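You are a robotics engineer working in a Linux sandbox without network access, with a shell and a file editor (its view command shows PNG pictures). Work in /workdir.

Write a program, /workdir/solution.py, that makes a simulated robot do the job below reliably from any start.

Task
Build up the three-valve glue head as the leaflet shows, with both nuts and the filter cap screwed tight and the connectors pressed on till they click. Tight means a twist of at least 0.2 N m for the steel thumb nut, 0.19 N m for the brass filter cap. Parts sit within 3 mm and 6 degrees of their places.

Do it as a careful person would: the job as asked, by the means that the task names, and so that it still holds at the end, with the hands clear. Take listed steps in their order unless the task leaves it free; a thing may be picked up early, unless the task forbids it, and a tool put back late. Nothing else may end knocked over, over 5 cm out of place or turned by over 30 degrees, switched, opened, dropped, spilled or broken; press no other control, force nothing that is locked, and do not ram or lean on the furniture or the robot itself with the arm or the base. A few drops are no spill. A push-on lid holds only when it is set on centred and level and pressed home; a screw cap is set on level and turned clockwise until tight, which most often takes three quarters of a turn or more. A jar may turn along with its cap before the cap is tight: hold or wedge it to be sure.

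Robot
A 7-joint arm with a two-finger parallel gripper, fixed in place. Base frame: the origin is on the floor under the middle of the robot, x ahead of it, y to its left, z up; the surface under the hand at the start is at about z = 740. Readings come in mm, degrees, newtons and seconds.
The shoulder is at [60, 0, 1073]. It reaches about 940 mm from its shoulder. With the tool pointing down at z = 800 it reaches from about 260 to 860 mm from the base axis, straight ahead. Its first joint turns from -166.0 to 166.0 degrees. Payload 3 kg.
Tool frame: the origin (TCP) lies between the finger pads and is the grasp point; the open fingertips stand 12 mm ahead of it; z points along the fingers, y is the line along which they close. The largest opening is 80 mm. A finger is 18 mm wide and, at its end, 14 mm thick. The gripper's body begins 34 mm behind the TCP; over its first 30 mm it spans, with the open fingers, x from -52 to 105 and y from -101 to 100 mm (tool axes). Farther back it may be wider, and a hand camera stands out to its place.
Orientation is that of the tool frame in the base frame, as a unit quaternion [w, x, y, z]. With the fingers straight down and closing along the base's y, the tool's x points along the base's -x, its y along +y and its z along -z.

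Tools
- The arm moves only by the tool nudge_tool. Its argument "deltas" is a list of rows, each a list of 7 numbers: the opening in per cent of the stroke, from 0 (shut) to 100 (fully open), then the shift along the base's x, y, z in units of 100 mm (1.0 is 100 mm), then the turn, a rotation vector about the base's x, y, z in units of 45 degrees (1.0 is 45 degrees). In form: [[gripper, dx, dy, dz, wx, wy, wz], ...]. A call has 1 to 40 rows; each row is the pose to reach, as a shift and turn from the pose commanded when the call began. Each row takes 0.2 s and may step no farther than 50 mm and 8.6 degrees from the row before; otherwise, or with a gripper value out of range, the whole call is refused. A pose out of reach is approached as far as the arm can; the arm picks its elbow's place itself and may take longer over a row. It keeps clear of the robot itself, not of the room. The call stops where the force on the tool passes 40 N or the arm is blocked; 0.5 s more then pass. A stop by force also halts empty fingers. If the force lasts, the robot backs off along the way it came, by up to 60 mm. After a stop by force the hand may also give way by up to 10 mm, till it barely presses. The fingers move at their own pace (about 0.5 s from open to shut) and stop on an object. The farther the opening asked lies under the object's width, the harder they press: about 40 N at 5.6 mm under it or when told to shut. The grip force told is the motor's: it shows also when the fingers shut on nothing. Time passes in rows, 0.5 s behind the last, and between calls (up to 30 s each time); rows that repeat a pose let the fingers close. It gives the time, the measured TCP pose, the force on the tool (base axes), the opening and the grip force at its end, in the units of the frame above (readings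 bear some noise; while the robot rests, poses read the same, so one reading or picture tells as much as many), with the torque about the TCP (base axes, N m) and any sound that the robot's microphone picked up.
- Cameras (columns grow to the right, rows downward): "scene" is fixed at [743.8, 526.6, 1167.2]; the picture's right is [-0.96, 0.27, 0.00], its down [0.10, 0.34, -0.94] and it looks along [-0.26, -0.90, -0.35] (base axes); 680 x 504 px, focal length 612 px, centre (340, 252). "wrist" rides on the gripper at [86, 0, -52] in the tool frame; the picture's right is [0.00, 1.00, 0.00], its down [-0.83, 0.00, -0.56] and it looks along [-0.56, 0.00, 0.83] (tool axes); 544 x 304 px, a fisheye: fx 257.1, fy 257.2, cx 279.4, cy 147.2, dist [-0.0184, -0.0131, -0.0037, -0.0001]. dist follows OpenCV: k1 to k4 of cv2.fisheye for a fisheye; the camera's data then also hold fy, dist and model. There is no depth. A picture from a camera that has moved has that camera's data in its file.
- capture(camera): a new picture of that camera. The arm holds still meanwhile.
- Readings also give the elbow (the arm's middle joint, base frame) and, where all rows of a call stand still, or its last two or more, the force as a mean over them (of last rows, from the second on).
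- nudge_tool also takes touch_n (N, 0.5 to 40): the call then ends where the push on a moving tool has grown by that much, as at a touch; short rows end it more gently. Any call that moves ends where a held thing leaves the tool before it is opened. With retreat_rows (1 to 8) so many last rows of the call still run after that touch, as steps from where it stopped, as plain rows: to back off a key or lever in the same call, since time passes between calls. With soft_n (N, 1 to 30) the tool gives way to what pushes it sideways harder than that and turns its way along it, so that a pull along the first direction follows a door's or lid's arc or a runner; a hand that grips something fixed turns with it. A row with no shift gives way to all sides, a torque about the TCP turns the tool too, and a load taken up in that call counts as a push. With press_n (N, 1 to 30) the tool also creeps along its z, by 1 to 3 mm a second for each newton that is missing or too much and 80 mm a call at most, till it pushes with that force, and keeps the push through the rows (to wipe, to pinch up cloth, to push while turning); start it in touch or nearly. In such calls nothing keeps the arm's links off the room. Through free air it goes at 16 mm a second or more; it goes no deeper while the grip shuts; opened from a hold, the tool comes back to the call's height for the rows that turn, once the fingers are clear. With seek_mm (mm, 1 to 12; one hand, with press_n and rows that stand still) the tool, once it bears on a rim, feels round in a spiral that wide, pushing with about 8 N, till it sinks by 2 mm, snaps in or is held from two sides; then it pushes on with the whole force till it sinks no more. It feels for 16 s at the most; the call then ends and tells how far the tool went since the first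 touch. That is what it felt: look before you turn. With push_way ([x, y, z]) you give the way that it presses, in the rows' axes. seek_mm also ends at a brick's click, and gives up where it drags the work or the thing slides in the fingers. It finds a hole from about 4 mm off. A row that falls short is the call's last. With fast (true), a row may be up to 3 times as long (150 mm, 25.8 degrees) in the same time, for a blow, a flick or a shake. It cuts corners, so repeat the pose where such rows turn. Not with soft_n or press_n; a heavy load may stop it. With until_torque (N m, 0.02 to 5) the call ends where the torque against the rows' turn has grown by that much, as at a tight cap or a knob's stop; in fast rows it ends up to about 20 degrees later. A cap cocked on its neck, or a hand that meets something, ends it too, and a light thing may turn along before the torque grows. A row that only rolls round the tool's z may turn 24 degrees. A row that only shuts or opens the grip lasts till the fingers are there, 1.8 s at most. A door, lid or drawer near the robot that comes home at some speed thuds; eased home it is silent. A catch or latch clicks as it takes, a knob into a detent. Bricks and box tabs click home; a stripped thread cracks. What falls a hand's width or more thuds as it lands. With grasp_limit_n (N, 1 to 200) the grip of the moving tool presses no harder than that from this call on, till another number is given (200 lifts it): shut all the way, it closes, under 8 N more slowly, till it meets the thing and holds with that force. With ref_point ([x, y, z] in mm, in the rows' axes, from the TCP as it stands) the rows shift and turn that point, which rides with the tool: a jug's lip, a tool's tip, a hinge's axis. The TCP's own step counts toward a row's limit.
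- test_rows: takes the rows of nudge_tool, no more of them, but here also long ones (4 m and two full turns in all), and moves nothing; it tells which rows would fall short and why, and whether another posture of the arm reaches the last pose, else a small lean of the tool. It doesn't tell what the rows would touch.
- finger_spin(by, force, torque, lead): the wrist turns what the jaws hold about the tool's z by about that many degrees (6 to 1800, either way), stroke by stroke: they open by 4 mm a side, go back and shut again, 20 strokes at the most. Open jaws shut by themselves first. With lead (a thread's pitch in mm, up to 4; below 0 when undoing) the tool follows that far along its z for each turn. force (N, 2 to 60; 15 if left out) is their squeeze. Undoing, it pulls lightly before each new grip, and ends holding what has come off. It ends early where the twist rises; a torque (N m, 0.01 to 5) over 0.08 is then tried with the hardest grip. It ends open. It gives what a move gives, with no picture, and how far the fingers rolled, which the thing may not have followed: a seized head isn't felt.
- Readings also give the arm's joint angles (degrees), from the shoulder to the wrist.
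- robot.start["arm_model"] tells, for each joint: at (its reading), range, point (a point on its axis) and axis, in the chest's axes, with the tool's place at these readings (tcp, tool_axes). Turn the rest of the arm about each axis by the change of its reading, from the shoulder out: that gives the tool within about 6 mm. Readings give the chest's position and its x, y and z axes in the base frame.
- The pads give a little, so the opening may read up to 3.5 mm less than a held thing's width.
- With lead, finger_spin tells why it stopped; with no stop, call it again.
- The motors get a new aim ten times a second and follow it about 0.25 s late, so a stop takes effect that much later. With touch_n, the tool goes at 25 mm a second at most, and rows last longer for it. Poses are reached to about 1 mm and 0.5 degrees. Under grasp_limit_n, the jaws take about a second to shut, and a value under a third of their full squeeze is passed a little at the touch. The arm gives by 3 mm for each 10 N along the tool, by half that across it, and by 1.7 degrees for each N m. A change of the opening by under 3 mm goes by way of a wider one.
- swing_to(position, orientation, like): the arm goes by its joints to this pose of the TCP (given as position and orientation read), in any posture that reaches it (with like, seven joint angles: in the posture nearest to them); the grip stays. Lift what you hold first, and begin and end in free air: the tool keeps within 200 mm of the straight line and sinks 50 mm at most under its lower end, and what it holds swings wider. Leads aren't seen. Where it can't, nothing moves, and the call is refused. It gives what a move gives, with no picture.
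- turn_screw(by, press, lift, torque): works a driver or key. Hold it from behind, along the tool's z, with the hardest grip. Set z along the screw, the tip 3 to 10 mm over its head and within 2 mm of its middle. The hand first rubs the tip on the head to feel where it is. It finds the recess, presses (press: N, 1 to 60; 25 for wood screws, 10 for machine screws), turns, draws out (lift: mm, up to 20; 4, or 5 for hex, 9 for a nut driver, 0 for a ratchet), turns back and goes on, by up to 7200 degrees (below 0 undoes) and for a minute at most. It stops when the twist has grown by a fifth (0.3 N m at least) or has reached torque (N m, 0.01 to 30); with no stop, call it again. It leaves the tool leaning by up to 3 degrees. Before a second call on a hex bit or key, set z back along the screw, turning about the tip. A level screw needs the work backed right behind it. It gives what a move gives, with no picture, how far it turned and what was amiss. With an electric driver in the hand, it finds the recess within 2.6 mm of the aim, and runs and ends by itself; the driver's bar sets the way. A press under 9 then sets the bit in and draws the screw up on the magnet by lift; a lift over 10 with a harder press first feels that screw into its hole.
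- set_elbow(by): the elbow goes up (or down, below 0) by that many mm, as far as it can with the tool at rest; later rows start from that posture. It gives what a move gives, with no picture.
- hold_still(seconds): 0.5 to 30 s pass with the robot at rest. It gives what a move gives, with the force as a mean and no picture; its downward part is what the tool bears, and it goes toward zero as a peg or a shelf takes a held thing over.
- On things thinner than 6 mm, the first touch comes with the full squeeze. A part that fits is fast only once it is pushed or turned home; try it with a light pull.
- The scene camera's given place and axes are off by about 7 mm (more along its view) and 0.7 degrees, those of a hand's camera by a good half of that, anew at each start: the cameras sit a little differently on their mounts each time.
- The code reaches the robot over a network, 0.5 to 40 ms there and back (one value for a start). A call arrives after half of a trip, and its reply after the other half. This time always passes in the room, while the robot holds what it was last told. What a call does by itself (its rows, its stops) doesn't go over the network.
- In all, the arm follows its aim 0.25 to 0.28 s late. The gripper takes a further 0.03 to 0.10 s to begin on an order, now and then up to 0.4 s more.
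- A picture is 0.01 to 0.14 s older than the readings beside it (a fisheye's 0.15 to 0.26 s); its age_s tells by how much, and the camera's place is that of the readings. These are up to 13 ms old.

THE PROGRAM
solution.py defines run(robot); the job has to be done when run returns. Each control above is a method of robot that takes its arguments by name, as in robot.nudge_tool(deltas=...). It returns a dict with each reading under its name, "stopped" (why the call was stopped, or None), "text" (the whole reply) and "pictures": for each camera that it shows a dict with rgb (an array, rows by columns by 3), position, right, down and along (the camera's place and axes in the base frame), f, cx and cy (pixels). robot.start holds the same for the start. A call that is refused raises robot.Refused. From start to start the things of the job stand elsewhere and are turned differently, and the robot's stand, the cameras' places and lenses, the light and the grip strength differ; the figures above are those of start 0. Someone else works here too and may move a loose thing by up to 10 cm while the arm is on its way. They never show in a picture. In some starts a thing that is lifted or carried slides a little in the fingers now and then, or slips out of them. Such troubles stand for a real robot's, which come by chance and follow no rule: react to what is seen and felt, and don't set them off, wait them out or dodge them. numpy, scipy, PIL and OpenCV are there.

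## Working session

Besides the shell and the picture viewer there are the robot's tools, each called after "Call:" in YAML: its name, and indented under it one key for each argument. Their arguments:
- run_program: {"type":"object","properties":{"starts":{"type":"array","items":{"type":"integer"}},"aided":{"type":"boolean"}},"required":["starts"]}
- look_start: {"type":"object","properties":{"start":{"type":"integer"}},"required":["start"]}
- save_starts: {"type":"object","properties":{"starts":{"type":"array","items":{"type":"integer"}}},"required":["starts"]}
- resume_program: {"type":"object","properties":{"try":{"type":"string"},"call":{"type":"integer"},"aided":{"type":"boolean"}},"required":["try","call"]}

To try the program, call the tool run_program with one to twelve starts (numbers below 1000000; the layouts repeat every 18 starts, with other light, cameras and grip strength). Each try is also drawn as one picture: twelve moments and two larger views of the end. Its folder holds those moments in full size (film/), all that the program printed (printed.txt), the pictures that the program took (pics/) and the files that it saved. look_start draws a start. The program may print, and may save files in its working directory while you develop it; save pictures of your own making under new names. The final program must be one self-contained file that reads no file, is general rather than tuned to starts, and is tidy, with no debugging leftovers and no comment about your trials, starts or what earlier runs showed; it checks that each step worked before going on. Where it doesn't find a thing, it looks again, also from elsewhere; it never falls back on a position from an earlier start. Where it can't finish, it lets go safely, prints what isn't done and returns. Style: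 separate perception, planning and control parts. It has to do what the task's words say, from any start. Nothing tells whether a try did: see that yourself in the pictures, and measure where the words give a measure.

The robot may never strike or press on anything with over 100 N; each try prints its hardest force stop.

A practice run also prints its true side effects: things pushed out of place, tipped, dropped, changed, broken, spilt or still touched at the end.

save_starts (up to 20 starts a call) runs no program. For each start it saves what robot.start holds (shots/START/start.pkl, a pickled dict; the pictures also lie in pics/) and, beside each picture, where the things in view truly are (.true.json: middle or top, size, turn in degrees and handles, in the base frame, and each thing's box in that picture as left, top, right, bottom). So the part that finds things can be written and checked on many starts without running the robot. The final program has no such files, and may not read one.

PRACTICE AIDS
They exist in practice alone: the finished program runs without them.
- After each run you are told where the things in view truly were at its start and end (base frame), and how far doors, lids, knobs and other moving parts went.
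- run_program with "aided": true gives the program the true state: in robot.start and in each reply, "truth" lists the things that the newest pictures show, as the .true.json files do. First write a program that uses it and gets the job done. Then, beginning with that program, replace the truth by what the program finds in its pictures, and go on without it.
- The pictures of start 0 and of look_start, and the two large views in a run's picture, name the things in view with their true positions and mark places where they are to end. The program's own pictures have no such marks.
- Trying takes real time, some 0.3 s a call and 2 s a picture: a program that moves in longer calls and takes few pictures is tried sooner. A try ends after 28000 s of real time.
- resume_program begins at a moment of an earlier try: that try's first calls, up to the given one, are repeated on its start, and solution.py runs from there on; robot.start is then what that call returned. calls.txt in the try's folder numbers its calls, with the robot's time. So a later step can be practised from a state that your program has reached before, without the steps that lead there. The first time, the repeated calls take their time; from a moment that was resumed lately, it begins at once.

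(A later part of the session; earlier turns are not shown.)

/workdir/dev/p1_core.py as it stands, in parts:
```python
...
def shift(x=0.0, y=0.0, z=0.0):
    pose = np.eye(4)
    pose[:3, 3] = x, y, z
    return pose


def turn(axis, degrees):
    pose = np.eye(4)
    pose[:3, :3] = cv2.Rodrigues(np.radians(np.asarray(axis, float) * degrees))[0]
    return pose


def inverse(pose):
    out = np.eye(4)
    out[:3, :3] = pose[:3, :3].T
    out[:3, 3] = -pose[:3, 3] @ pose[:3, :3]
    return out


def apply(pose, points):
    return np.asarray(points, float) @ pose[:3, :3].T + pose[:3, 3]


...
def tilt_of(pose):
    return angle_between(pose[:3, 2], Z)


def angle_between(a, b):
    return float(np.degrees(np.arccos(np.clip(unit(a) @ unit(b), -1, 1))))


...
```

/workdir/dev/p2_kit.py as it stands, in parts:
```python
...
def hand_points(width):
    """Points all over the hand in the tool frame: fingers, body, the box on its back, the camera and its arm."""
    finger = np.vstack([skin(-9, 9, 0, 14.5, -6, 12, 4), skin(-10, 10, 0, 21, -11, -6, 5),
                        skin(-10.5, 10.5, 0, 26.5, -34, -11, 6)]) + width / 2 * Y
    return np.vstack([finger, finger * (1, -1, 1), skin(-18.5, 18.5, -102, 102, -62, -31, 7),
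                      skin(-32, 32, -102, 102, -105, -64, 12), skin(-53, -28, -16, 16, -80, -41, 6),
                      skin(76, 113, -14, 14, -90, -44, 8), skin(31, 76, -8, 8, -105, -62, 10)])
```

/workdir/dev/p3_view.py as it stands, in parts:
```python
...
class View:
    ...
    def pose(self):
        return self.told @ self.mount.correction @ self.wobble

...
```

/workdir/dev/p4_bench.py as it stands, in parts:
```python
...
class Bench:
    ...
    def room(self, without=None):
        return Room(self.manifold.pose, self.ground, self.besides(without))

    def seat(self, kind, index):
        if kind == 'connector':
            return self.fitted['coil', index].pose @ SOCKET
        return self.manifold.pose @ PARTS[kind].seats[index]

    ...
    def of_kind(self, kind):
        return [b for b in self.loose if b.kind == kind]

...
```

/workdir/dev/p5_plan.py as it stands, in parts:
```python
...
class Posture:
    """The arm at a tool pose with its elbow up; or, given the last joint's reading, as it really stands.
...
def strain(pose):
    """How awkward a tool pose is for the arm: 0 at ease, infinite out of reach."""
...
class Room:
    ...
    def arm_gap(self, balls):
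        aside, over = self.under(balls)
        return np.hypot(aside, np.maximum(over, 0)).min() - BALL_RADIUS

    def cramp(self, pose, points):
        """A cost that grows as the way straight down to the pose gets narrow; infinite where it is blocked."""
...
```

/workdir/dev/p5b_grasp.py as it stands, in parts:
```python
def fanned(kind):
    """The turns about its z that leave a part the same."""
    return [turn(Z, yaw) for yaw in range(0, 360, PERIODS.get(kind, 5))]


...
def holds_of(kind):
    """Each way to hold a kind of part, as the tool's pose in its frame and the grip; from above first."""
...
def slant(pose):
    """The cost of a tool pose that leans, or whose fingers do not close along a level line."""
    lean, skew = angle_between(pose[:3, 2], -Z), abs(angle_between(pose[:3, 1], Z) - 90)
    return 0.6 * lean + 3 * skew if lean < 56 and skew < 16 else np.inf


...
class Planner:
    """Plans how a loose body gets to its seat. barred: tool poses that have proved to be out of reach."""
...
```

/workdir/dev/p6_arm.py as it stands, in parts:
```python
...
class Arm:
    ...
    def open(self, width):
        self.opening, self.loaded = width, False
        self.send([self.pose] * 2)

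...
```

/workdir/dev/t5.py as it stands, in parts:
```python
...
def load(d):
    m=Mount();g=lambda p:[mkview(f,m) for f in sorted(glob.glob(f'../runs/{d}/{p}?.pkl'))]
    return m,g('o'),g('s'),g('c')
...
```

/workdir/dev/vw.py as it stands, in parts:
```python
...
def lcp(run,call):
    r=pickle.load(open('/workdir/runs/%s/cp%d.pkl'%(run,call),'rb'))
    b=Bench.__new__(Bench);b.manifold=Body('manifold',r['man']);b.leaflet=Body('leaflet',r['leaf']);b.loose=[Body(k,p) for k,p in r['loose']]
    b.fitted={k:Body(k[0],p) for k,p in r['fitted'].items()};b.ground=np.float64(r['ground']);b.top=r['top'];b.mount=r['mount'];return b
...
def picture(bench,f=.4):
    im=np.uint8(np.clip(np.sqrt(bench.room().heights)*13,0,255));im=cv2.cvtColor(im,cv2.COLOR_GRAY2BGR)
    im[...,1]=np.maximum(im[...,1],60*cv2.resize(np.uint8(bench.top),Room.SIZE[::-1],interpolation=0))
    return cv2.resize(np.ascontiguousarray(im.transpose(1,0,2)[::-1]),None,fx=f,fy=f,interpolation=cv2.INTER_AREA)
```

```bash
cd /workdir/dev; cat p7_job.py
```

```text
# ----------------------------------------------------------------------------------------------
# The job: looking round
# ----------------------------------------------------------------------------------------------


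class Lookout:
    """Takes the hand camera to where it sees what is sought, and keeps what is known of the bench."""
    SWEEP = [(x, -150) for x in (330, 110, -110, -330)] + [(x, 120) for x in (-330, -110, 110, 330)]

    def __init__(self, arm):
        self.arm, self.bench = arm, None
        self.spreads = itertools.cycle((1.0, 1.4, 1.2))

    def view(self, room, target, span, rolls=(0, -180, -90, 90), pitches=(25, 12, 0, -15)):
        """A list of one view of the target, from the handiest of these stances; empty if none can be taken."""
        self.arm.opening = 10
        self.arm.raise_elbow()
        now, points, options = stance_of(self.arm.pose)[5], hand_points(round(self.arm.width)), []
        for (i, roll), (j, pitch) in itertools.product(enumerate(rolls), enumerate(pitches)):
            pose = outlook(self.arm.camera, target, span, roll, pitch)
            if np.isfinite(strain(pose)) and room.safe_height(pose, points) <= pose[2, 3]:
                options.append((strain(pose) + 10 * j + 40 * (i > 1) + abs(roll - now) / 6, pose))
        for _, pose in sorted(options, key=lambda option: option[0]):
            legs = route(self.arm.pose, pose, room, points)
            if legs and self.arm.reaches(legs):
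                self.arm.follow(legs)
                return [self.arm.look()]
        return []

    def circle(self, target, span):
        """Views of the target from three sides."""
        room, sides = self.bench.room(), [(0, -30, 30), (-100, -120, -75), (-180, -160, 90)]
        order = 1 if stance_of(self.arm.pose)[5] > -90 else -1
        return [view for rolls in sides[::order] for view in self.view(room, target, span, rolls, (0, 12, -15, 25))]

    def sweep(self):
        """Views all over the bench, from other places than the last time."""
        room, frame, spread = self.bench.room(), self.bench.manifold.pose, next(self.spreads)
        return [view for spot in self.SWEEP for view in self.view(room, apply(frame, spread * np.r_[spot, 0]), 300)]

    def overview(self, ahead):
        """Finds the manifold and the leaflet from high up, first in the direction given and then to its sides."""
        empty, views = Room(shift(z=TABLE), np.zeros((2, 2)), []), []
        for aside in (0, 35, -35):
            for pitch in (22, -12):
                pose = turn(Z, ahead + aside) @ shift(450, 0, TABLE + 370) @ turn(Y, pitch) @ DOWN
                self.arm.follow(route(self.arm.pose, pose, empty, hand_points(10)))
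                views.append(self.arm.look())
            manifold = find_manifold(views)
            leaflet = manifold and find_leaflet(views, manifold)
            if leaflet:
                self.bench = Bench(manifold, leaflet, views)
                return views
        raise Trouble('the manifold with its leaflet was not found')

    def survey(self, scene):
        """Finds the manifold, learns from it how the camera sits, and then finds the parts."""
        self.arm.opening = 10
        ahead = bench_bearing(scene)
        high = self.overview(bearing(self.arm.pose[:3, 3]) if ahead is None else ahead)
        bench, wide, close = self.bench, self.sweep(), []
        for span in (210, 240):
            room, deck = bench.room(), apply(bench.manifold.pose, (32, 0, DECK))
            for roll in (-180, -125, -70, -15, 40, 90):
                close += self.view(room, deck, span, (roll,), (0, 10, -10, 20))
            if align_camera(close, wide, bench.manifold) > 0.5:
                break
        else:
            raise Trouble('the pictures of the manifold do not agree')
        fit(bench.leaflet, high + wide, 20 * ON_LEVEL, [bench.manifold], off=8)
        bench.chart(high + wide)
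        bench.search(wide + close, (bench.manifold.pose, 540, 340))
        bench.chart(high + wide + close)
        for kind in bench.SEARCH_ORDER:
            self.follow_up(kind)
        for kind in [kind for kind in PARTS if bench.missing(kind)][:1]:
            self.look_for(kind, None)

    def examine(self, near):
        """Takes stock anew round a point."""
        spot = np.r_[near[:2], TABLE]
        views = self.circle(spot, 260)
        self.bench.review(views)
        self.bench.search(views, (shift(*spot), 170, 170), tumbled=True)

    def follow_up(self, kind):
        """Has a closer look at the places where a missing thing of the kind may be."""
        examined = []
        for spot in self.bench.suspects.pop(kind, []):
            if self.bench.missing(kind) and len(examined) < 3 and all(np.linalg.norm(spot - e) > 70 for e in examined):
                examined.append(spot)
                self.examine(spot)
        self.bench.suspects.pop(kind, None)

    def look_for(self, kind, near):
        """Seeks the missing parts of a kind, however they lie: round a point, and then all over the bench."""
        bench = self.bench
        if near is not None:
            self.examine(near)
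            self.follow_up(kind)
        if bench.missing(kind):
            views = self.sweep()
            bench.review(views)
            bench.search(views, (bench.manifold.pose, 640, 440), tumbled=True)
            for sought in ['rack'] * (kind == 'plunger') + [kind]:
                self.follow_up(sought)


# ----------------------------------------------------------------------------------------------
# The job: fitting the parts
# ----------------------------------------------------------------------------------------------


class Handler:
    """Takes a part, carries it and lets it go.

    held: the kind of part in the fingers. hold: the tool's pose in its frame. last_seen: where a part got out of sight.
    barred: tool poses that the arm has proved unable to get to.
    """
    HOVER = 50.0

    def __init__(self, arm, bench):
        self.arm, self.bench = arm, bench
        self.held, self.hold, self.grip, self.last_seen = None, None, None, None
        self.barred = []

    def in_hand(self):
        return Body(self.held, self.arm.pose @ inverse(self.hold))

    def travel(self, grasp, height):
        """Goes to a height over the grasp, if the arm can get to the grasp itself."""
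        arm, room, points = self.arm, self.bench.room(), hand_points(round(grasp.opening))
        if self.held:
            points = np.vstack([points, apply(inverse(self.hold), SHAPES[self.held].corners)])
        arm.raise_elbow()
        legs = route(arm.pose, shift(z=height) @ grasp.pose, room, points)
        if legs and arm.reaches([*legs, [grasp.pose]]):
            steep = len(legs) == 3 and room.arm_gap(Posture(grasp.pose).balls) < 2 * Room.ARM_MARGIN
            arm.follow(legs[:2] if steep else legs)
            if room.arm_gap(Posture(grasp.pose, arm.joints[6]).balls) > Room.LEAST_ARM_MARGIN:
                return arm.follow(legs[2:]) if steep else None
        self.barred.append(grasp.pose)
        raise OutOfReach('the hand cannot get there')

    def approach(self, goal):
        """Goes down to a pose, feeling for what may be in the way. True if it got there."""
        arm, over = self.arm, shift(z=5) @ goal
        rows = paced([arm.pose, shift(z=30) @ goal, over], 10) + [over]
        if arm.send(rows, touch_n=8) and arm.move(goal, 3, rest=1, touch_n=8):
            arm.settle(goal, 0.6)
        else:
            arm.unload()
        return arm.pose[2, 3] < goal[2, 3] + 2.5

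    def lose_sight(self, body, why):
        self.bench.loose.remove(body)
        self.last_seen = body.middle
        raise Trouble(why)

    def take(self, transfer):
        """Looks at the part from over it, and grips it where it then is."""
        arm, body, grasp = self.arm, transfer.body, transfer.take
        self.travel(grasp, self.HOVER)
        arm.open(grasp.opening)
        before = body.pose
        if not self.bench.confirm(body, [arm.look()]):
            self.lose_sight(body, 'it is no longer where it was')
        if np.linalg.norm(gap(before, body.pose), axis=1).max() > 8:
            raise Trouble('it stands otherwise than it seemed from afar')
        if not self.approach(body.pose @ inverse(before) @ grasp.pose):
            self.barred.append(grasp.pose)
            self.lose_sight(body, 'the fingers met something on their way down')
        arm.squeeze(PARTS[body.kind].squeeze)
        if not -3.5 < arm.width - transfer.grip.width < 1.5 + 0.7 * skew_of(body.kind, transfer.grip, transfer.hold):
            self.lose_sight(body, f'the fingers closed to {arm.width:.1f} mm')
        stray = twist_of(inverse(body.pose @ transfer.hold) @ arm.pose) * BETWEEN_PADS
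        self.held, self.hold, self.grip, arm.loaded = body.kind, nudged(transfer.hold, stray), transfer.grip, True
        self.bench.loose.remove(body)

    def lift(self):
        """Tries with a light pull whether the part comes free."""
        return self.arm.rise(10, step=5, touch_n=15)

    def check_hold(self, view):
        slide = slide_in_hand(self.in_hand(), view, self.bench.bodies)
        if slide is not None:
            self.hold = self.hold @ inverse(slide)
            raise Trouble('it has slid in the fingers')

    def set_down(self, grasp):
        """Puts the part on the table; how it then lies has to be seen."""
        if grasp.pose is None:
            raise Trouble('there is no place to put it down')
        self.travel(grasp, 30)
        self.approach(grasp.pose)
        if self.arm.pose[2, 3] > grasp.pose[2, 3] + 12:
            self.barred.append(grasp.pose)
            raise Trouble('something is in the way where it was to be put down')
        self.let_go(grasp.opening)

    def disown(self):
        """From here on, the part is not counted as being in the fingers."""
        self.held, self.last_seen, self.arm.loaded = None, self.arm.pose[:3, 3], False

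    def let_go(self, opening):
        self.disown()
        self.arm.unload()
        self.arm.open(opening)
        self.arm.rise(self.HOVER, rest=1)

    def withdraw(self):
        """Opens the fingers where they are shut and lifts the hand clear of all parts."""
        arm = self.arm
        if arm.opening == 0:
            arm.unload()
            arm.open(arm.width + SNUG)
        if arm.pose[2, 3] < TABLE + 185:
            arm.rise(TABLE + 190 - arm.pose[2, 3], rest=1)


class Screwing:
    """Turns a threaded part on its seat, stroke by stroke, between the rolls low and high."""
    LIGHT_GRIP, HARD_GRIP = 20.0, 200.0
    RUN_DOWN_TORQUE, TIGHTENING_TORQUE, PROOF_TORQUE = 0.14, 0.36, 0.22

    def __init__(self, arm, room, seat, grip):
        self.arm, self.opening = arm, round(grip.width + SNUG)
        self.goal = seat @ grip.frame @ DOWN @ shift(z=-BITE)
        self.low, self.high = free_sweep(room, self.goal, hand_points(self.opening))
        if self.high - self.low < 30:
            raise Trouble('the hand has no room to turn it')

    def stance(self, height, roll):
        return pose_of(np.r_[self.goal[:3, 3] + height * Z, 0, 0, roll])

    def roll(self, angle, pace, lead=0.0, **options):
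        """Turns the hand clockwise, following a thread. Gives the angle that it turned and whether it was stopped."""
        start = self.arm.pose
        angles = np.linspace(0, angle, int(abs(angle) / pace) + 2)[1:]
        free = self.arm.send([start @ shift(z=lead * a / 360) @ turn(Z, a) for a in angles], **options)
        return stance_of(self.arm.pose)[5] - stance_of(start)[5], not free

    def regrip(self, height, roll, force):
        self.arm.unload()
        self.arm.open(self.opening)
        self.roll(roll - stance_of(self.arm.pose)[5], 22)
        self.arm.settle(self.stance(height, roll), 0.6)
        self.arm.squeeze(force)
        self.arm.unload()

    def run_down(self, height):
        """Spins the part, which stands so high over its seat, till the twist rises."""
        allowance = 360 * (1.6 * height / THREAD_LEAD + 1.5)
        self.regrip(height, self.low, self.LIGHT_GRIP)
        self.arm.unload(keep=4)
        while allowance > 0:
            angle, met = self.roll(self.high - self.low, 20, THREAD_LEAD, until_torque=self.RUN_DOWN_TORQUE)
            height, allowance = max(0, height - THREAD_LEAD * angle / 360), allowance - max(angle, 30)
            if met:
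                return
            self.regrip(height, self.low, self.LIGHT_GRIP)

    def back_off(self, height):
        """Undoes a part that binds before it is home by a stroke."""
        self.regrip(height, self.high, self.HARD_GRIP)
        self.roll(self.low - self.high, 12, THREAD_LEAD, until_torque=self.TIGHTENING_TORQUE)

    def meets(self, torque, span, pace):
        """Whether the part, turned with the hardest grip, resists with the torque within the span."""
        self.regrip(0, self.low, self.HARD_GRIP)
        return self.roll(min(span, self.high - self.low), pace, until_torque=torque)[1]

    def tighten(self):
        """Turns till the twist is well over what is asked, or the pads slip. True if the part then bears that twist."""
        for _ in range(3):
            firm = 0
            for _ in range(3):
                firm += self.meets(self.TIGHTENING_TORQUE, 80, 8)
                if firm == 2:
                    return True
            if self.meets(self.PROOF_TORQUE, 40, 3):
                return True
        return False


class Builder:
    """Takes one part after the other to its seat, and makes sure of each before it goes on."""
    SETBACKS, TRIES_PER_GRIP = 12, 4

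    def __init__(self, arm, lookout):
        self.arm, self.lookout, self.bench = arm, lookout, lookout.bench
        self.handler = Handler(arm, self.bench)
        self.tries = 0

    def build(self):
        for kind, index in STEPS:
            self.install(kind, index)

    def install(self, kind, index):
        handler, patience, troubled = self.handler, self.SETBACKS, False
        handler.barred, handler.last_seen = [], None
        while (kind, index) not in self.bench.fitted:
            if patience <= 0:
                raise Trouble(f'{name_of(kind, index)} could not be fitted')
            try:
                if troubled and not handler.held:
                    handler.withdraw()
                troubled = False
                self.attempt(kind, index)
                patience -= 1
            except OutOfReach:
                patience -= 0.2
            except Trouble as trouble:
                print(f'{name_of(kind, index)}: {trouble}')
                troubled, patience = True, patience - 1
                if isinstance(trouble, Slip):
                    handler.disown()

    def attempt(self, kind, index):
        """One step toward having the seat filled: a part is fitted, or else laid where it can be taken better."""
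        handler, seat = self.handler, self.bench.seat(kind, index)
        if not handler.held:
            if self.bench.missing(kind):
                self.seek(kind, index)
            if (kind, index) in self.bench.fitted:
                return
            handler.take(self.choose(kind, index))
            self.tries = 0
            if not handler.lift():
                if PARTS[kind].thread and distance(handler.in_hand().pose, seat) < PARTS[kind].thread + 5:
                    return self.screw(kind, index)
                handler.disown()
                raise Trouble('what the fingers hold does not come free')
        planner = Planner(self.bench, handler.in_hand(), seat, handler.barred)
        grasp = planner.seating(handler.hold, handler.grip, stance_of(self.arm.pose)[5])
        if grasp.cost < np.inf and self.tries < self.TRIES_PER_GRIP:
            self.seat(kind, index, grasp)
        else:
            handler.set_down(planner.laying(handler.hold, handler.grip))

    def seek(self, kind, index):
        """Finds a part that is unaccounted for. One that was lost near its seat may have fallen onto it."""
        near, seat = self.handler.last_seen, self.bench.seat(kind, index)[:3, 3]
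        self.handler.last_seen = None
        if near is not None and np.hypot(*(near - seat)[:2]) < 45:
            body = self.bench.on_seat(kind, index, self.lookout.circle(seat, 200))
            if body and self.bench.sits_right(body, index) and not (PARTS[kind].thread or kind == 'connector'):
                self.bench.enter(body, index)
            elif body:
                self.bench.loose.append(body)
        if self.bench.missing(kind):
            self.lookout.look_for(kind, near)

    def choose(self, kind, index):
        """The best transfer for any loose part of the kind; one that is in the way at the seat goes first."""
        seat, bodies = self.bench.seat(kind, index), self.bench.of_kind(kind)
        bodies = [body for body in bodies if distance(body.pose, seat) < 30] or bodies
        plans = [Planner(self.bench, body, seat, self.handler.barred).plan() for body in bodies]
        best = min([Transfer(), *plans], key=lambda plan: plan.cost)
        if best.body is None:
            self.handler.barred = []
            if bodies:
                self.handler.lose_sight(bodies[0], 'the hand cannot get at it as it seems to lie')
            raise Trouble('none is in sight')
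        return best

    def seat(self, kind, index, grasp):
        """Puts the held part on its seat, makes it fast, lets go and looks at it."""
        arm, handler, bench, part = self.arm, self.handler, self.bench, PARTS[kind]
        handler.travel(grasp, part.mouth + 15)
        self.tries += 1
        view, planned = arm.look(), bench.seat(kind, index)
        handler.check_hold(view)
        if kind == 'connector':
            bench.locate_coil(index, view, handler.in_hand())
        goal = bench.seat(kind, index) @ inverse(planned) @ grasp.pose
        if not self.insert(kind, goal):
            arm.unload()
            arm.move(shift(z=part.mouth + 15) @ goal, 5)
            raise Trouble('it does not go onto its seat')
        if part.thread:
            return self.screw(kind, index)
        handler.let_go(grasp.opening)
        body = self.inspect(kind, index)
        if kind != 'connector' and not bench.sits_right(body, index):
            bench.loose.append(body)
            raise Trouble('it does not sit right')
        bench.enter(body, index)

    def insert(self, kind, goal):
        """Lowers the part onto its seat, feeling round for the way in if it catches. True if it went home."""
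        arm, part, clicks = self.arm, PARTS[kind], self.arm.clicks
        over = shift(z=part.mouth + 2.5) @ goal
        if not arm.move(over, 4, rest=1, touch_n=8):
            return False
        arm.settle(over)
        if kind == 'connector':
            arm.move(goal, 2, touch_n=3)
            if arm.pose[2, 3] < goal[2, 3] + part.mouth + 1:
                arm.send([arm.pose] * 2, press_n=30, seek_mm=3)
            return arm.clicks > clicks
        rest = shift(z=part.thread) @ goal
        arm.send(paced([arm.pose, shift(z=4) @ rest], 4) + paced([shift(z=4) @ rest, shift(z=-3) @ rest], 1.5), touch_n=8)
        if arm.pose[2, 3] > rest[2, 3] + 2.4:
            arm.send([arm.pose] * 2, press_n=10, seek_mm=4, push_way=[0, 0, -1])
        return arm.pose[2, 3] < rest[2, 3] + 2.4

    def screw(self, kind, index):
        """Runs the part that stands on its thread down, looks that it is home, and tightens it."""
        handler, bench, seat = self.handler, self.bench, self.bench.seat(kind, index)
        height = np.clip(handler.in_hand().place[2] - seat[2, 3], 0, PARTS[kind].thread)
        handler.disown()
        screwing = Screwing(self.arm, bench.room(), seat, handler.grip)
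        screwing.run_down(height)
        handler.let_go(screwing.opening)
        body = self.inspect(kind, index)
        bench.loose.append(body)
        height = max(0.0, body.place[2] - seat[2, 3])
        grasp = Grasp(screwing.stance(height, screwing.low), screwing.opening)
        handler.travel(grasp, handler.HOVER)
        self.arm.open(grasp.opening)
        if not handler.approach(grasp.pose):
            handler.lose_sight(body, 'the fingers met something on their way down')
        if height > 1.5:
            screwing.back_off(height)
            raise Trouble('it binds before it is home')
        if not screwing.tighten():
            print(f'{name_of(kind, index)}: the pads slip before it is proved tight')
        handler.let_go(screwing.opening)
        bench.loose.remove(body)
        bench.enter(body, index)

    def inspect(self, kind, index):
        """The part as it is seen at its seat. One that looks amiss is looked at from other sides too."""
        bench, views = self.bench, [self.arm.look()]
        body = bench.on_seat(kind, index, views)
        if not (body and bench.sits_right(body, index)):
            body = bench.on_seat(kind, index, views + self.lookout.circle(bench.seat(kind, index)[:3, 3], 200))
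        if not body:
            raise Trouble('it is not to be seen on its seat')
        return body

    def finish(self):
        """Puts down what the hand may still hold, and takes the hand clear."""
        handler = self.handler
        if handler.held:
            planner = Planner(self.bench, handler.in_hand(), np.eye(4), [])
            handler.set_down(planner.laying(handler.hold, handler.grip))
        handler.withdraw()
        self.arm.rise(80)


def run(robot):
    arm = Arm(robot)
    lookout, builder = Lookout(arm), None
    try:
        lookout.survey(View(robot.start['pictures']['scene']))
        builder = Builder(arm, lookout)
        builder.build()
    except Trouble as trouble:
        print(f'Giving up: {trouble}.')
    try:
        if builder:
            builder.finish()
    except Trouble as trouble:
        print(f'The hand could not be taken clear: {trouble}.')
    left = [name_of(*step) for step in STEPS if not builder or step not in builder.bench.fitted]
    print(f'Not fitted: {", ".join(left)}.' if left else 'The glue head is built up.')
```

```bash
cd /workdir/dev; cat d_head.py; ls /workdir/runs/027_start5/cp* /workdir/runs/027_start1/cp* | tr '\n' ' '; echo; cat t25.py; grep -E "TROUBLE|CHECKPOINT" /workdir/runs/027_start5/log.txt | tail -22; nproc; free -g
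```

```text
import pickle,glob,json,time,sys,os
for _f in ('p1_core','p2_kit','p3_view','p3b_find','p4_bench','p5_plan','p5b_grasp','p6_arm','p7_job'):
    if os.path.exists('/workdir/dev/%s.py'%_f): exec(compile(open('/workdir/dev/%s.py'%_f).read(),'/workdir/dev/%s.py'%_f,'exec'))
np.set_printoptions(precision=2,suppress=True,linewidth=200)
ZOOM_DOUBT=0.01; WOBBLE=[.15,.15,.15,.04,.04,.04]
def mkview(f,mount=None):
    r=pickle.load(open(f,'rb'));T=shift(*r['p']);T[:3,:3]=r['R']
    v=View(r['pic'],mount,T,r['width']);v.name=f;v.truth=r.get('truth');return v
def overlay(view,bodies,sc=2,crop=None,others=None):
    im=cv2.resize(view.image.astype(np.uint8)[:,:,::-1],None,fx=sc,fy=sc,interpolation=cv2.INTER_CUBIC)
    for b in bodies:
        pts=match_edges(view,b,bodies if others is None else others,2)[0]
        if len(pts):
            for u in view.project(pts): cv2.circle(im,tuple(np.round(((u+.5)*sc-.5)*4).astype(int)),3 if sc>1.5 else 2,(0,0,255) if b.kind!='bar' else (0,255,255),-1,cv2.LINE_AA,2)
    if crop is not None:
        u=view.project(crop[0]);h=crop[1]
        im=cv2.copyMakeBorder(im,*[int(h*sc)]*4,cv2.BORDER_CONSTANT)
        x,y=np.round(np.clip(u,0,view.image.shape[1::-1])*sc).astype(int);im=im[y:y+2*int(h*sc),x:x+2*int(h*sc)]
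    return im
def grid(ims,cols,out='/workdir/view/m.png'):
    h=max(i.shape[0] for i in ims); w=max(i.shape[1] for i in ims)
    m=np.zeros(((len(ims)+cols-1)//cols*h,cols*w,3),np.uint8)
    for k,i in enumerate(ims): m[k//cols*h:k//cols*h+i.shape[0],k%cols*w:k%cols*w+i.shape[1]]=i
    cv2.imwrite(out,m)
/workdir/runs/027_start1/cp112.pkl /workdir/runs/027_start1/cp137.pkl /workdir/runs/027_start1/cp158.pkl /workdir/runs/027_start1/cp178.pkl /workdir/runs/027_start1/cp199.pkl /workdir/runs/027_start1/cp226.pkl /workdir/runs/027_start1/cp235.pkl /workdir/runs/027_start1/cp263.pkl /workdir/runs/027_start1/cp287.pkl /workdir/runs/027_start1/cp305.pkl /workdir/runs/027_start1/cp329.pkl /workdir/runs/027_start1/cp351.pkl /workdir/runs/027_start1/cp359.pkl /workdir/runs/027_start1/cp377.pkl /workdir/runs/027_start1/cp387.pkl /workdir/runs/027_start1/cp404.pkl /workdir/runs/027_start1/cp422.pkl /workdir/runs/027_start1/cp432.pkl /workdir/runs/027_start1/cp449.pkl /workdir/runs/027_start1/cp467.pkl /workdir/runs/027_start1/cp477.pkl /workdir/runs/027_start1/cp48.pkl /workdir/runs/027_start1/cp494.pkl /workdir/runs/027_start1/cp513.pkl /workdir/runs/027_start1/cp67.pkl /workdir/runs/027_start1/cp83.pkl /workdir/runs/027_start5/cp117.pkl /workdir/runs/027_start5/cp139.pkl /workdir/runs/027_start5/cp163.pkl /workdir/runs/027_start5/cp184.pkl /workdir/runs/027_start5/cp203.pkl /workdir/runs/027_start5/cp225.pkl /workdir/runs/027_start5/cp246.pkl /workdir/runs/027_start5/cp265.pkl /workdir/runs/027_start5/cp295.pkl /workdir/runs/027_start5/cp317.pkl /workdir/runs/027_start5/cp342.pkl /workdir/runs/027_start5/cp483.pkl /workdir/runs/027_start5/cp484.pkl /workdir/runs/027_start5/cp49.pkl /workdir/runs/027_start5/cp492.pkl /workdir/runs/027_start5/cp499.pkl /workdir/runs/027_start5/cp506.pkl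 /workdir/runs/027_start5/cp513.pkl /workdir/runs/027_start5/cp520.pkl /workdir/runs/027_start5/cp527.pkl /workdir/runs/027_start5/cp534.pkl /workdir/runs/027_start5/cp541.pkl /workdir/runs/027_start5/cp548.pkl /workdir/runs/027_start5/cp555.pkl /workdir/runs/027_start5/cp72.pkl /workdir/runs/027_start5/cp95.pkl 
__name__='x';exec(open('vw.py').read())
rec=pickle.load(open('../runs/026_start26/rec.pkl','rb'))
print(np.round(sorted([np.linalg.norm(Posture(p).balls[0]-Posture(p,q[6]).balls[0]) for p,q,*_ in rec if abs(q[2])<30])[::-1][:10]))
b=lcp('025_start21',220);v=lv('025_start21',41);print(v.who);room=b.room()
p=v.tool.copy();p[2,3]=TABLE+53.3;print(room.arm_gap(Posture(p,-10).balls),room.arm_gap(Posture(p).balls))
for t in b.of_kind('tube'):
    t0=time.time();P=Planner(b,t,b.seat('tube',1),[]);r=P.plan();print(np.round(apply(inverse(b.manifold.pose),t.middle)),r.cost,time.time()-t0)
    if r.body: print(stance_of(r.take.pose),r.take.cost,Posture(r.take.pose).stretch,P.room.arm_gap(Posture(r.take.pose).balls))
b=lcp('025_start26',859);room=b.room()
p=pose_of(np.array([494.56,-423.08,TABLE+52,-43.3,25.,-104.23]));print(room.arm_gap(Posture(p,-104).balls),room.arm_gap(Posture(p).balls))
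[ 484  899s] CHECKPOINT nut 1
[ 491  908s] TROUBLE nut 1 the hand cannot get at it as it seems to lie
[ 492  909s] CHECKPOINT nut 1
[ 498  917s] TROUBLE nut 1 the hand cannot get at it as it seems to lie
[ 499  920s] CHECKPOINT nut 1
[ 505  927s] TROUBLE nut 1 the hand cannot get at it as it seems to lie
[ 506  930s] CHECKPOINT nut 1
[ 512  937s] TROUBLE nut 1 the hand cannot get at it as it seems to lie
[ 513  939s] CHECKPOINT nut 1
[ 519  947s] TROUBLE nut 1 the hand cannot get at it as it seems to lie
[ 520  948s] CHECKPOINT nut 1
[ 526  956s] TROUBLE nut 1 the hand cannot get at it as it seems to lie
[ 527  957s] CHECKPOINT nut 1
[ 533  965s] TROUBLE nut 1 the hand cannot get at it as it seems to lie
[ 534  967s] CHECKPOINT nut 1
[ 540  975s] TROUBLE nut 1 the hand cannot get at it as it seems to lie
[ 541  977s] CHECKPOINT nut 1
[ 547  985s] TROUBLE nut 1 the hand cannot get at it as it seems to lie
[ 548  987s] CHECKPOINT nut 1
[ 554  994s] TROUBLE nut 1 the hand cannot get at it as it seems to lie
[ 555  995s] CHECKPOINT nut 1
[ 561 1003s] TROUBLE nut 1 the hand cannot get at it as it seems to lie
2
               total        used        free      shared  buff/cache   available
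Mem:               3           0           3           0           0           3
Swap:              0           0           0
```

```bash
cd /workdir/dev; cat > t30.py <<'E'
__name__='x';exec(open('vw.py').read())
b=lcp('027_start5',483);b.suspects={}
for n in b.of_kind('nut'):
    print(np.round(apply(inverse(b.manifold.pose),n.middle)),n.middle, tilt_of(n.pose))
    P=Planner(b,n,b.seat('nut',1),[])
    for hold,grip in holds_of('nut'):
        if slant(hold)<np.inf:
            poses=[n.pose@s@hold for s in fanned('nut')]
            st=np.array([strain(p) for p in poses]);cr=np.array([P.room.cramp(p,hand_points(34)) for p in poses])
            ag=np.array([P.room.arm_gap(Posture(p).balls) for p in poses])
            print(round(angle_between(hold[:3,2],-Z)),np.isfinite(st).sum(),np.isfinite(cr).sum(),np.isfinite(st+cr).sum(),'gap',ag[np.isfinite(st)].max(initial=-99).round(), 'stretch',min(Posture(p).stretch for p in poses).round())
print(np.round(inverse(b.manifold.pose)@b.leaflet.pose,2))
print(apply(inverse(b.manifold.pose),SHOULDER))
im=picture(b,.6);cv2.imwrite('/workdir/view/m.png',im)
E
python3 t30.py; sed -n 1,60p /workdir/runs/027_start5/printed.txt | head -30
```

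```text
[173. 316.   8.] [905.44 -60.43 747.8 ] 0.00011459665254114654
0 0 0 0 gap -99.0 stretch 767.0
5 0 1 0 gap -99.0 stretch 751.0
5 0 0 0 gap -99.0 stretch 751.0
10 0 10 0 gap -99.0 stretch 735.0
10 0 0 0 gap -99.0 stretch 735.0
15 0 12 0 gap -99.0 stretch 721.0
15 0 0 0 gap -99.0 stretch 721.0
20 13 14 0 gap 24.0 stretch 708.0
20 12 0 0 gap 24.0 stretch 708.0
25 18 14 0 gap 41.0 stretch 698.0
25 14 0 0 gap 28.0 stretch 698.0
30 20 0 0 gap 74.0 stretch 689.0
30 15 0 0 gap 33.0 stretch 689.0
35 21 0 0 gap 67.0 stretch 683.0
35 16 0 0 gap 36.0 stretch 683.0
40 22 0 0 gap 60.0 stretch 678.0
40 16 3 0 gap 42.0 stretch 678.0
45 23 0 0 gap 53.0 stretch 676.0
45 17 16 0 gap 47.0 stretch 676.0
50 23 0 0 gap 44.0 stretch 676.0
50 17 17 0 gap 42.0 stretch 676.0
55 16 0 0 gap 35.0 stretch 676.0
55 10 0 0 gap 19.0 stretch 676.0
[[  1.    -0.02  -0.   -85.66]
 [  0.02   1.     0.   225.8 ]
 [  0.    -0.     1.    -0.  ]
 [  0.     0.     0.     1.  ]]
[ 111.41 -529.22  333.  ]
thumb nut 2: the hand cannot get at it as it seems to lie
thumb nut 2: the hand cannot get at it as it seems to lie
thumb nut 2: the hand cannot get at it as it seems to lie
thumb nut 2: the hand cannot get at it as it seems to lie
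thumb nut 2: the hand cannot get at it as it seems to lie
thumb nut 2: the hand cannot get at it as it seems to lie
thumb nut 2: the hand cannot get at it as it seems to lie
thumb nut 2: the hand cannot get at it as it seems to lie
thumb nut 2: the hand cannot get at it as it seems to lie
thumb nut 2: the hand cannot get at it as it seems to lie
thumb nut 2: the hand cannot get at it as it seems to lie
thumb nut 2: the hand cannot get at it as it seems to lie
Giving up: thumb nut 2 could not be fitted.
Not fitted: thumb nut 2, connector 1, connector 2, connector 3, filter screen, filter cap.
```

View /workdir/view/m.png

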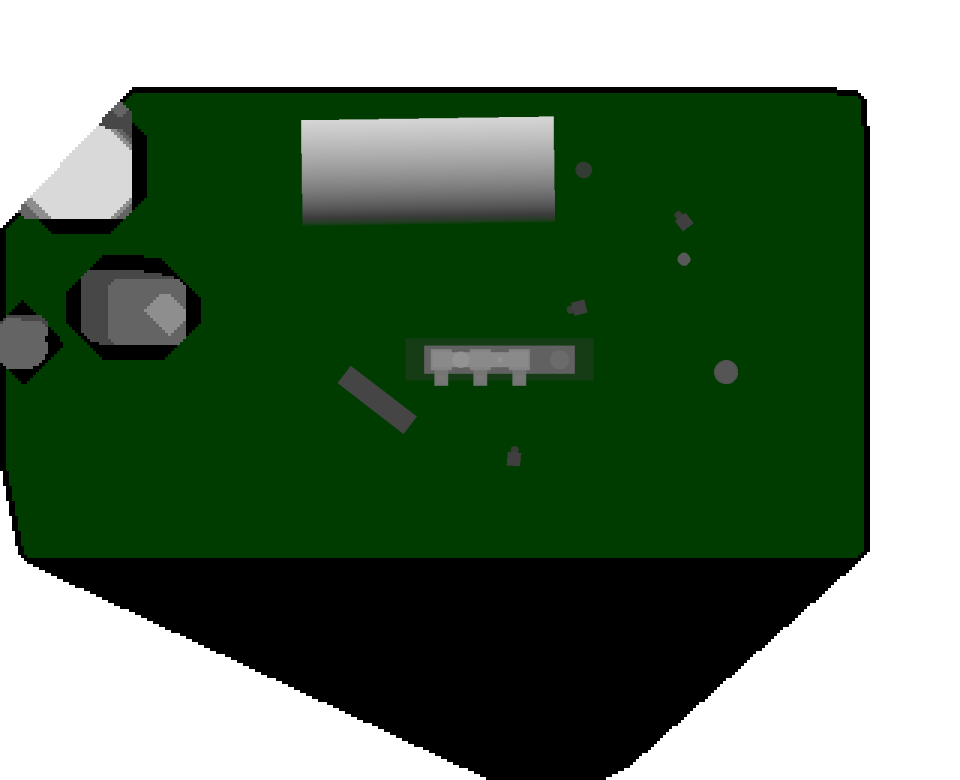

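```bash
cd /workdir/dev; ls /workdir/shots | tr '\n' ' '; echo; cat > t31.py <<'E'
__name__='x';exec(open('vw.py').read())
for s in range(18):
    T={}
    for f in glob.glob('/workdir/shots/%d/pics/*.true.json'%s):
        j=json.load(open(f));j=j if isinstance(j,list) else j.get('things',j)
        for t in j: T[t['name']]=t
    man=[t for n,t in T.items() if 'manifold' in n]
    if not man: print(s,'no manifold',len(T));continue
    m=man[0];F=shift(*m['centre'][:2],740)@turn(Z,m['yaw'])@shift(-32)
    print(s,len(T),'yaw %.0f'%m['yaw'],' '.join('%s(%d,%d|%d)'%(n.split()[-2 if n[-1].isdigit() else -1][:4],*apply(inverse(F),t['centre'])[:2],np.hypot(t['centre'][0]-60,t['centre'][1])) for n,t in sorted(T.items()) if 'plunger' not in n and 'manifold' not in n))
E
python3 t31.py; ls /workdir/runs/027_start5 | grep -v '^v\|^cp'
```

```text
0 1 10 11 12 13 14 15 16 17 2 3 4 5 6 7 8 9 
0 no manifold 7
1 no manifold 7
2 no manifold 7
3 no manifold 7
4 no manifold 7
5 no manifold 7
6 no manifold 7
7 no manifold 7
8 no manifold 7
9 no manifold 7
10 no manifold 7
11 no manifold 7
12 no manifold 7
13 no manifold 7
14 no manifold 7
15 no manifold 7
16 no manifold 7
17 no manifold 7
calls.txt
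film
film.png
log.txt
pics
printed.txt
solution.py
```

```bash
cd /workdir/dev; ls /workdir/shots/5 /workdir/shots/5/pics; head -c 1500 /workdir/shots/5/pics/*scene*.true.json; grep -E "candidates nut|candidates bar" /workdir/runs/027_start5/log.txt | head -4;grep -E "candidates bar" /workdir/runs/027_start1/log.txt | head -4; ls /workdir/runs | tr '\n' ' '
```

```text
/workdir/shots/5:
pics
start.pkl

/workdir/shots/5/pics:
000_scene.json
000_scene.png
000_scene.true.json
000_wrist.json
000_wrist.png
000_wrist.true.json
{"time_s": 0.0, "things": [{"name": "small blue seal", "centre": [716.0, 348.0, 744.0], "size": [26.0, 26.0, 8.0], "yaw": -144.0, "tilt": 0, "foot_top_z": [740.0, 748.0], "box": [170, 341, 188, 355]}, {"name": "plunger needle", "centre": [551.0, 320.0, 769.0], "size": [12.0, 12.0, 50.0], "yaw": -127.0, "tilt": 0, "foot_top_z": [744.0, 794.0], "box": [259, 358, 268, 377]}, {"name": "core tube", "centre": [490.0, 155.0, 766.0], "size": [28.0, 28.0, 51.0], "yaw": -81.0, "tilt": 0, "foot_top_z": [740.0, 791.0], "box": [360, 324, 378, 357]}, {"name": "black valve coil", "centre": [674.0, -131.0, 757.0], "size": [34.0, 60.0, 34.0], "yaw": -28.0, "tilt": 0, "foot_top_z": [740.0, 774.0], "box": [367, 228, 399, 252]}, {"name": "small blue seal", "centre": [491.0, -12.0, 744.0], "size": [26.0, 26.0, 8.0], "yaw": 91.0, "tilt": 0, "foot_top_z": [740.0, 748.0], "box": [419, 297, 434, 309]}, {"name": "plunger needle", "centre": [523.0, 285.0, 769.0], "size": [12.0, 12.0, 50.0], "yaw": -127.0, "tilt": 0, "foot_top_z": [744.0, 794.0], "box": [291, 354, 300, 373]}, {"name": "core tube", "centre": [723.0, 476.0, 766.0], "size": [28.0, 28.0, 51.0], "yaw": -41.0, "tilt": 0, "foot_top_z": [740.0, 791.0], "box": [89, 363, 112, 398]}, {"name": "black valve coil", "centre": [547.0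, -196.0, 757.0], "size": [34.0, 60.0, 34.0], "yaw": -31.0, "tilt": 0, "foot_top_z": [740.0, 774.0], "box": [436, 236, 469, 261]}, {"name": "small blue seal", "centre": [727.0, -31.0, 744.0], "size": [26.0, 26.0, 8.0], "yaw[  49   98s]   candidates bar [('0.94', array([-95., 114.,   5.]), 0), ('0.65', array([-101.,  106.,    5.]), 0), ('0.65', array([-90., 122.,   5.]), 0), ('0.54', array([-85., 129.,   5.]), 0)]
[  49  233s]   candidates nut [('0.69', array([230., 147.,   8.]), 0), ('0.49', array([173., 316.,   8.]), 0)]
[ 491  906s]   candidates nut [('0.66', array([173., 318.,   8.]), 0), ('0.35', array([173., 317.,  11.]), 50), ('0.31', array([169., 323.,  13.]), 90), ('0.30', array([173., 313.,  13.]), 90)]
[ 498  916s]   candidates nut [('0.69', array([173., 318.,   8.]), 0), ('0.36', array([172., 321.,  11.]), 50), ('0.31', array([174., 313.,  13.]), 90), ('0.30', array([169., 323.,  13.]), 90)]
[  48   65s]   candidates bar [('0.99', array([ 80., -67.,   5.]), 0), ('0.67', array([ 89., -67.,   5.]), 0), ('0.64', array([ 70., -67.,   5.]), 0), ('0.55', array([ 98., -67.,   5.]), 0)]
[ 368  704s]   candidates bar [('0.97', array([ 80., -67.,   5.]), 0), ('0.97', array([ 80., -67.,   5.]), 0), ('0.62', array([ 71., -67.,   5.]), 0), ('0.62', array([ 71., -67.,   5.]), 0)]
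[ 386  731s]   candidates bar [('0.94', array([ 80., -67.,   5.]), 0), ('0.94', array([ 80., -67.,   5.]), 0), ('0.94', array([ 80., -67.,   5.]), 0), ('0.60', array([ 71., -67.,   5.]), 0)]
[ 396  745s]   candidates bar [('0.98', array([ 80., -67.,   5.]), 0), ('0.98', array([ 80., -67.,   5.]), 0), ('0.68', array([ 84., -67.,   5.]), 0), ('0.65', array([ 71., -67.,   5.]), 0)]
002_start1 003_start0 004_start0 005_start0 006_start0 007_start0 008_start0 009_start0 010_start0 011_start0 012_start0 013_start0 014_start0 015_start0 016_start0 017_start18 017_start19 017_start20 017_start21 017_start22 017_start23 018_start0 019_start24 019_start25 019_start26 019_start27 020_start25 021_start25 022_start25 023_start0 023_start24 023_start26 024_start0 025_start0 025_start21 025_start24 025_start26 026_start26 027_start1 027_start2 027_start21 027_start24 027_start26 027_start4 027_start5 027_start7 
```

```bash
cd /workdir/dev; cat > t31.py <<'E'
__name__='x';exec(open('vw.py').read())
for s in range(18):
    T=[]
    for f in glob.glob('/workdir/shots/%d/pics/*.true.json'%s):
        for t in json.load(open(f))['things']:
            if not any(u['centre']==t['centre'] for u in T): T.append(t)
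    print(s,len(T),' '.join('%s(%d)'%(t['name'].split()[-1][:4],np.hypot(t['centre'][0]-60,t['centre'][1])) for t in sorted(T,key=lambda t:t['name']) if 'plunger n' not in t['name']))
E
python3 t31.py
```

```text
0 16 coil(597) coil(730) coil(514) tube(479) tube(657) tube(414) conn(702) conn(562) bar(690) scre(453) seal(635) seal(633) seal(683)
1 16 coil(622) coil(735) coil(500) tube(688) tube(769) tube(778) conn(440) conn(664) bar(530) scre(755) seal(866) seal(872) seal(470)
2 16 coil(367) coil(451) coil(728) tube(450) tube(769) tube(762) conn(422) conn(757) bar(682) scre(691) seal(788) seal(606) seal(735)
3 16 coil(558) coil(881) coil(759) tube(883) tube(871) tube(734) conn(565) conn(570) bar(788) scre(715) seal(672) seal(771) seal(706)
4 16 coil(619) coil(551) coil(359) tube(702) tube(482) tube(566) conn(709) conn(794) bar(667) scre(568) seal(593) seal(407) seal(635)
5 16 coil(627) coil(524) coil(414) tube(457) tube(816) tube(641) conn(617) conn(373) bar(676) scre(733) seal(742) seal(431) seal(667)
6 16 coil(556) coil(675) coil(508) tube(368) tube(633) tube(790) conn(649) conn(430) bar(695) scre(440) seal(527) seal(402) seal(643)
7 16 coil(419) coil(659) coil(663) tube(814) tube(372) tube(736) conn(595) conn(669) bar(389) scre(607) seal(448) seal(653) seal(503)
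8 16 coil(498) coil(784) coil(641) tube(850) tube(702) tube(299) conn(712) conn(860) bar(671) scre(573) seal(465) seal(520) seal(448)
9 16 coil(328) coil(437) coil(591) tube(608) tube(473) tube(707) conn(603) conn(444) bar(658) scre(484) seal(468) seal(736) seal(388)
10 16 coil(531) coil(730) coil(863) tube(802) tube(611) tube(590) conn(618) conn(682) bar(670) scre(457) seal(434) seal(591) seal(702)
11 16 coil(463) coil(482) coil(809) tube(685) tube(662) tube(479) conn(590) conn(707) bar(685) scre(435) seal(847) seal(384) seal(728)
12 16 coil(614) coil(682) coil(553) tube(669) tube(442) tube(401) conn(679) conn(805) bar(699) scre(722) seal(769) seal(508) seal(858)
13 16 coil(759) coil(417) coil(570) tube(582) tube(431) tube(681) conn(660) conn(521) bar(662) scre(657) seal(579) seal(629) seal(494)
14 16 coil(476) coil(742) coil(365) tube(723) tube(662) tube(707) conn(462) conn(714) bar(656) scre(804) seal(360) seal(452) seal(404)
15 16 coil(380) coil(725) coil(686) tube(453) tube(420) tube(747) conn(579) conn(440) bar(653) scre(621) seal(873) seal(431) seal(527)
16 16 coil(660) coil(773) coil(607) tube(728) tube(815) tube(590) conn(552) conn(522) bar(777) scre(741) seal(699) seal(576) seal(522)
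17 16 coil(461) coil(532) coil(433) tube(736) tube(830) tube(608) conn(674) conn(835) bar(729) scre(505) seal(499) seal(792) seal(535)
```

```bash
cd /workdir/dev; cat t26.py; cat t17.py; cat t29.py
```

```text
__name__='x';exec(open('vw.py').read())
import collections
res=collections.defaultdict(list)
def novel_share(b,body,views):
    O,Wt=[],[]
    for v in views:
        pts,ac,off,w=match_edges(v,body,b.bodies,1.5)
        if not len(pts): continue
        px=v.project(pts);old=np.zeros(len(px),bool)
        for o in b.bodies:
            if np.linalg.norm(o.middle-body.middle)>o.shape.radius+60: continue
            p2,a2,_,_=match_edges(v,o,b.bodies,1.5)
            if len(p2):
                d=px[:,None]-v.project(p2);n=np.abs((d*a2).sum(2));old|=((n<1.5)&(np.linalg.norm(d,axis=2)<2.2*v.scale(body.middle))&(np.abs(ac@a2.T)>.85)).any(1)
        O.append(off[~old]);Wt.append(w[~old])
    return agreement(np.concatenate(O),np.concatenate(Wt)) if O else 0
for run in sys.argv[1:]:
    cps=sorted(int(f.split('cp')[-1][:-4]) for f in glob.glob('../runs/%s/cp*.pkl'%run))
    L=open('../runs/%s/log.txt'%run).read().split('\n')
    for l in L:
        if 'view v' in l and 'inspect<' in l and 'circle' not in l:
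            call=int(l[1:5]);n=int(l.split('view v')[1][:3]);b=lcp(run,max(c for c in cps if c<call));v=lv(run,n)
            step=[s for s in STEPS if s not in b.fitted][0];k=STEPS.index(step)
            for label,(kind,i) in (('+',step),('-',STEPS[min(k+1,len(STEPS)-1)])):
                if label=='-' and (kind,i)==step: continue
                seat=b.seat(kind,i)
                if label=='-' and np.linalg.norm((seat-b.seat(*step))[:2,3])>70: continue
                body,share=refit(Body(kind,seat),[v],b.bodies,[shift(z=up)@seat for up in (0,4,8,12)],(0.5,0.5,3,1.5,1.5,4),seat)
                res[kind,label].append('%.2f/%.2f(%+.0f)'%(share,novel_share(b,body,[v]),body.place[2]-seat[2,3]))
                if label=='+': b.enter(body,i)
for k in sorted(res): print(k,*res[k])
__name__='x';exec(open('vw.py').read())
def slides(body,view,others):
    def trial(move,doubt):
        frame=view.tool@move
        moved=Body(body.kind,frame@inverse(view.tool)@body.pose)
        share=fit(moved,[view],doubt,others,frame=frame)
        return share,twist_of(inverse(view.tool)@moved.pose@inverse(body.pose)@view.tool)
    still=trial(np.eye(4),(0.5,0.7,0.5,0.1,0.5,0.5))
    T=[trial(shift(dx,0,dz)@turn(Y,p),(1.5,0.7,1.5,0.1,3,0.5)) for dx,dz,p in lattice((-5,0,5),(-4,0,4,8),range(-24,25,8))]
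    return still,max(T,key=lambda t:t[0]-0.003*abs(t[1][4])-0.01*np.hypot(t[1][0],t[1][2]))
for run in ('020_start25','021_start25','023_start0','023_start24','023_start26'):
    for f in sorted(glob.glob('/workdir/runs/%s/v*.pkl'%run))[:78 if run[-2:]=='24' else 200]:
        r=pickle.load(open(f,'rb'))
        if not r.get('held') or 'seat' not in r['who']: continue
        n=int(f[-7:-4]);v=lv(run,n);s,b=slides(v.held,v,v.bodies)
        T=[t for t in v.truth or [] if {'filter':'screen'}.get(v.held.kind,v.held.kind) in t['name'] and np.linalg.norm(t['centre']-v.held.middle)<15]
        print(run[-2:],n,v.held.kind[:5],'still %.2f best %.2f'%(s[0],b[0]),np.round(b[1][[0,2,4]],1),'truth',*[(np.round((t['centre']-v.held.middle)@v.tool[:3,:3],0)[[0,2]],t['tilt']) for t in T])
__name__='x';exec(open('vw.py').read())
import collections,re
res=collections.defaultdict(list);rng=np.random.default_rng(0)
for f in sorted(glob.glob('../runs/027_*/log.txt')):
    run=f.split('/')[2];L=open(f).read().split('\n');seen=set()
    for k,l in enumerate(L):
        if 'confirm take' in l and '0.00(0.00)' not in l:
            n=int(L[k-1].split('view v')[1][:3]);kind=l.split('confirm take ')[1].split()[0];pos=np.array(re.findall(r'-?\d+',l.split('confirm take ')[1].split(']')[0]),float)
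            key=kind,tuple(np.round(pos/10))
            if key in seen or kind in('bar','tube','cap'): continue
            seen.add(key);v=lv(run,n);back=inverse(v.bodies[0].pose);b=min([b for b in v.bodies if b.kind==kind],key=lambda b:np.linalg.norm(apply(back,b.middle)-pos))
            others=[o for o in v.bodies if o is not b];ev=Evidence(kind,[v],others)
            def m(p):
                t=Body(kind,p);s=fit(t,[v],(2,2,0,0,0,4),others);return ev.merit(t,s),s,t
            p,s,t=m(b.pose);a=rng.uniform(0,6.3)
            res[kind].append((p,s,m(shift(12*np.cos(a),12*np.sin(a))@t.pose)[0],max(m(t.pose@turn(Z,y))[0] for y in (90,180,270))-p if kind in PERIODS else 0,run[9:],n))
for k,r in res.items():
    r.sort();print(k,len(r),'low',['%.2f(%.2f)%s:%d'%(x[0],x[1],x[4],x[5]) for x in r[:4]],'med %.2f'%np.median([x[0] for x in r]),'neg',np.sort([x[2] for x in r])[::-1][:3],'alike',np.sort([x[3] for x in r])[::-1][:4])
```

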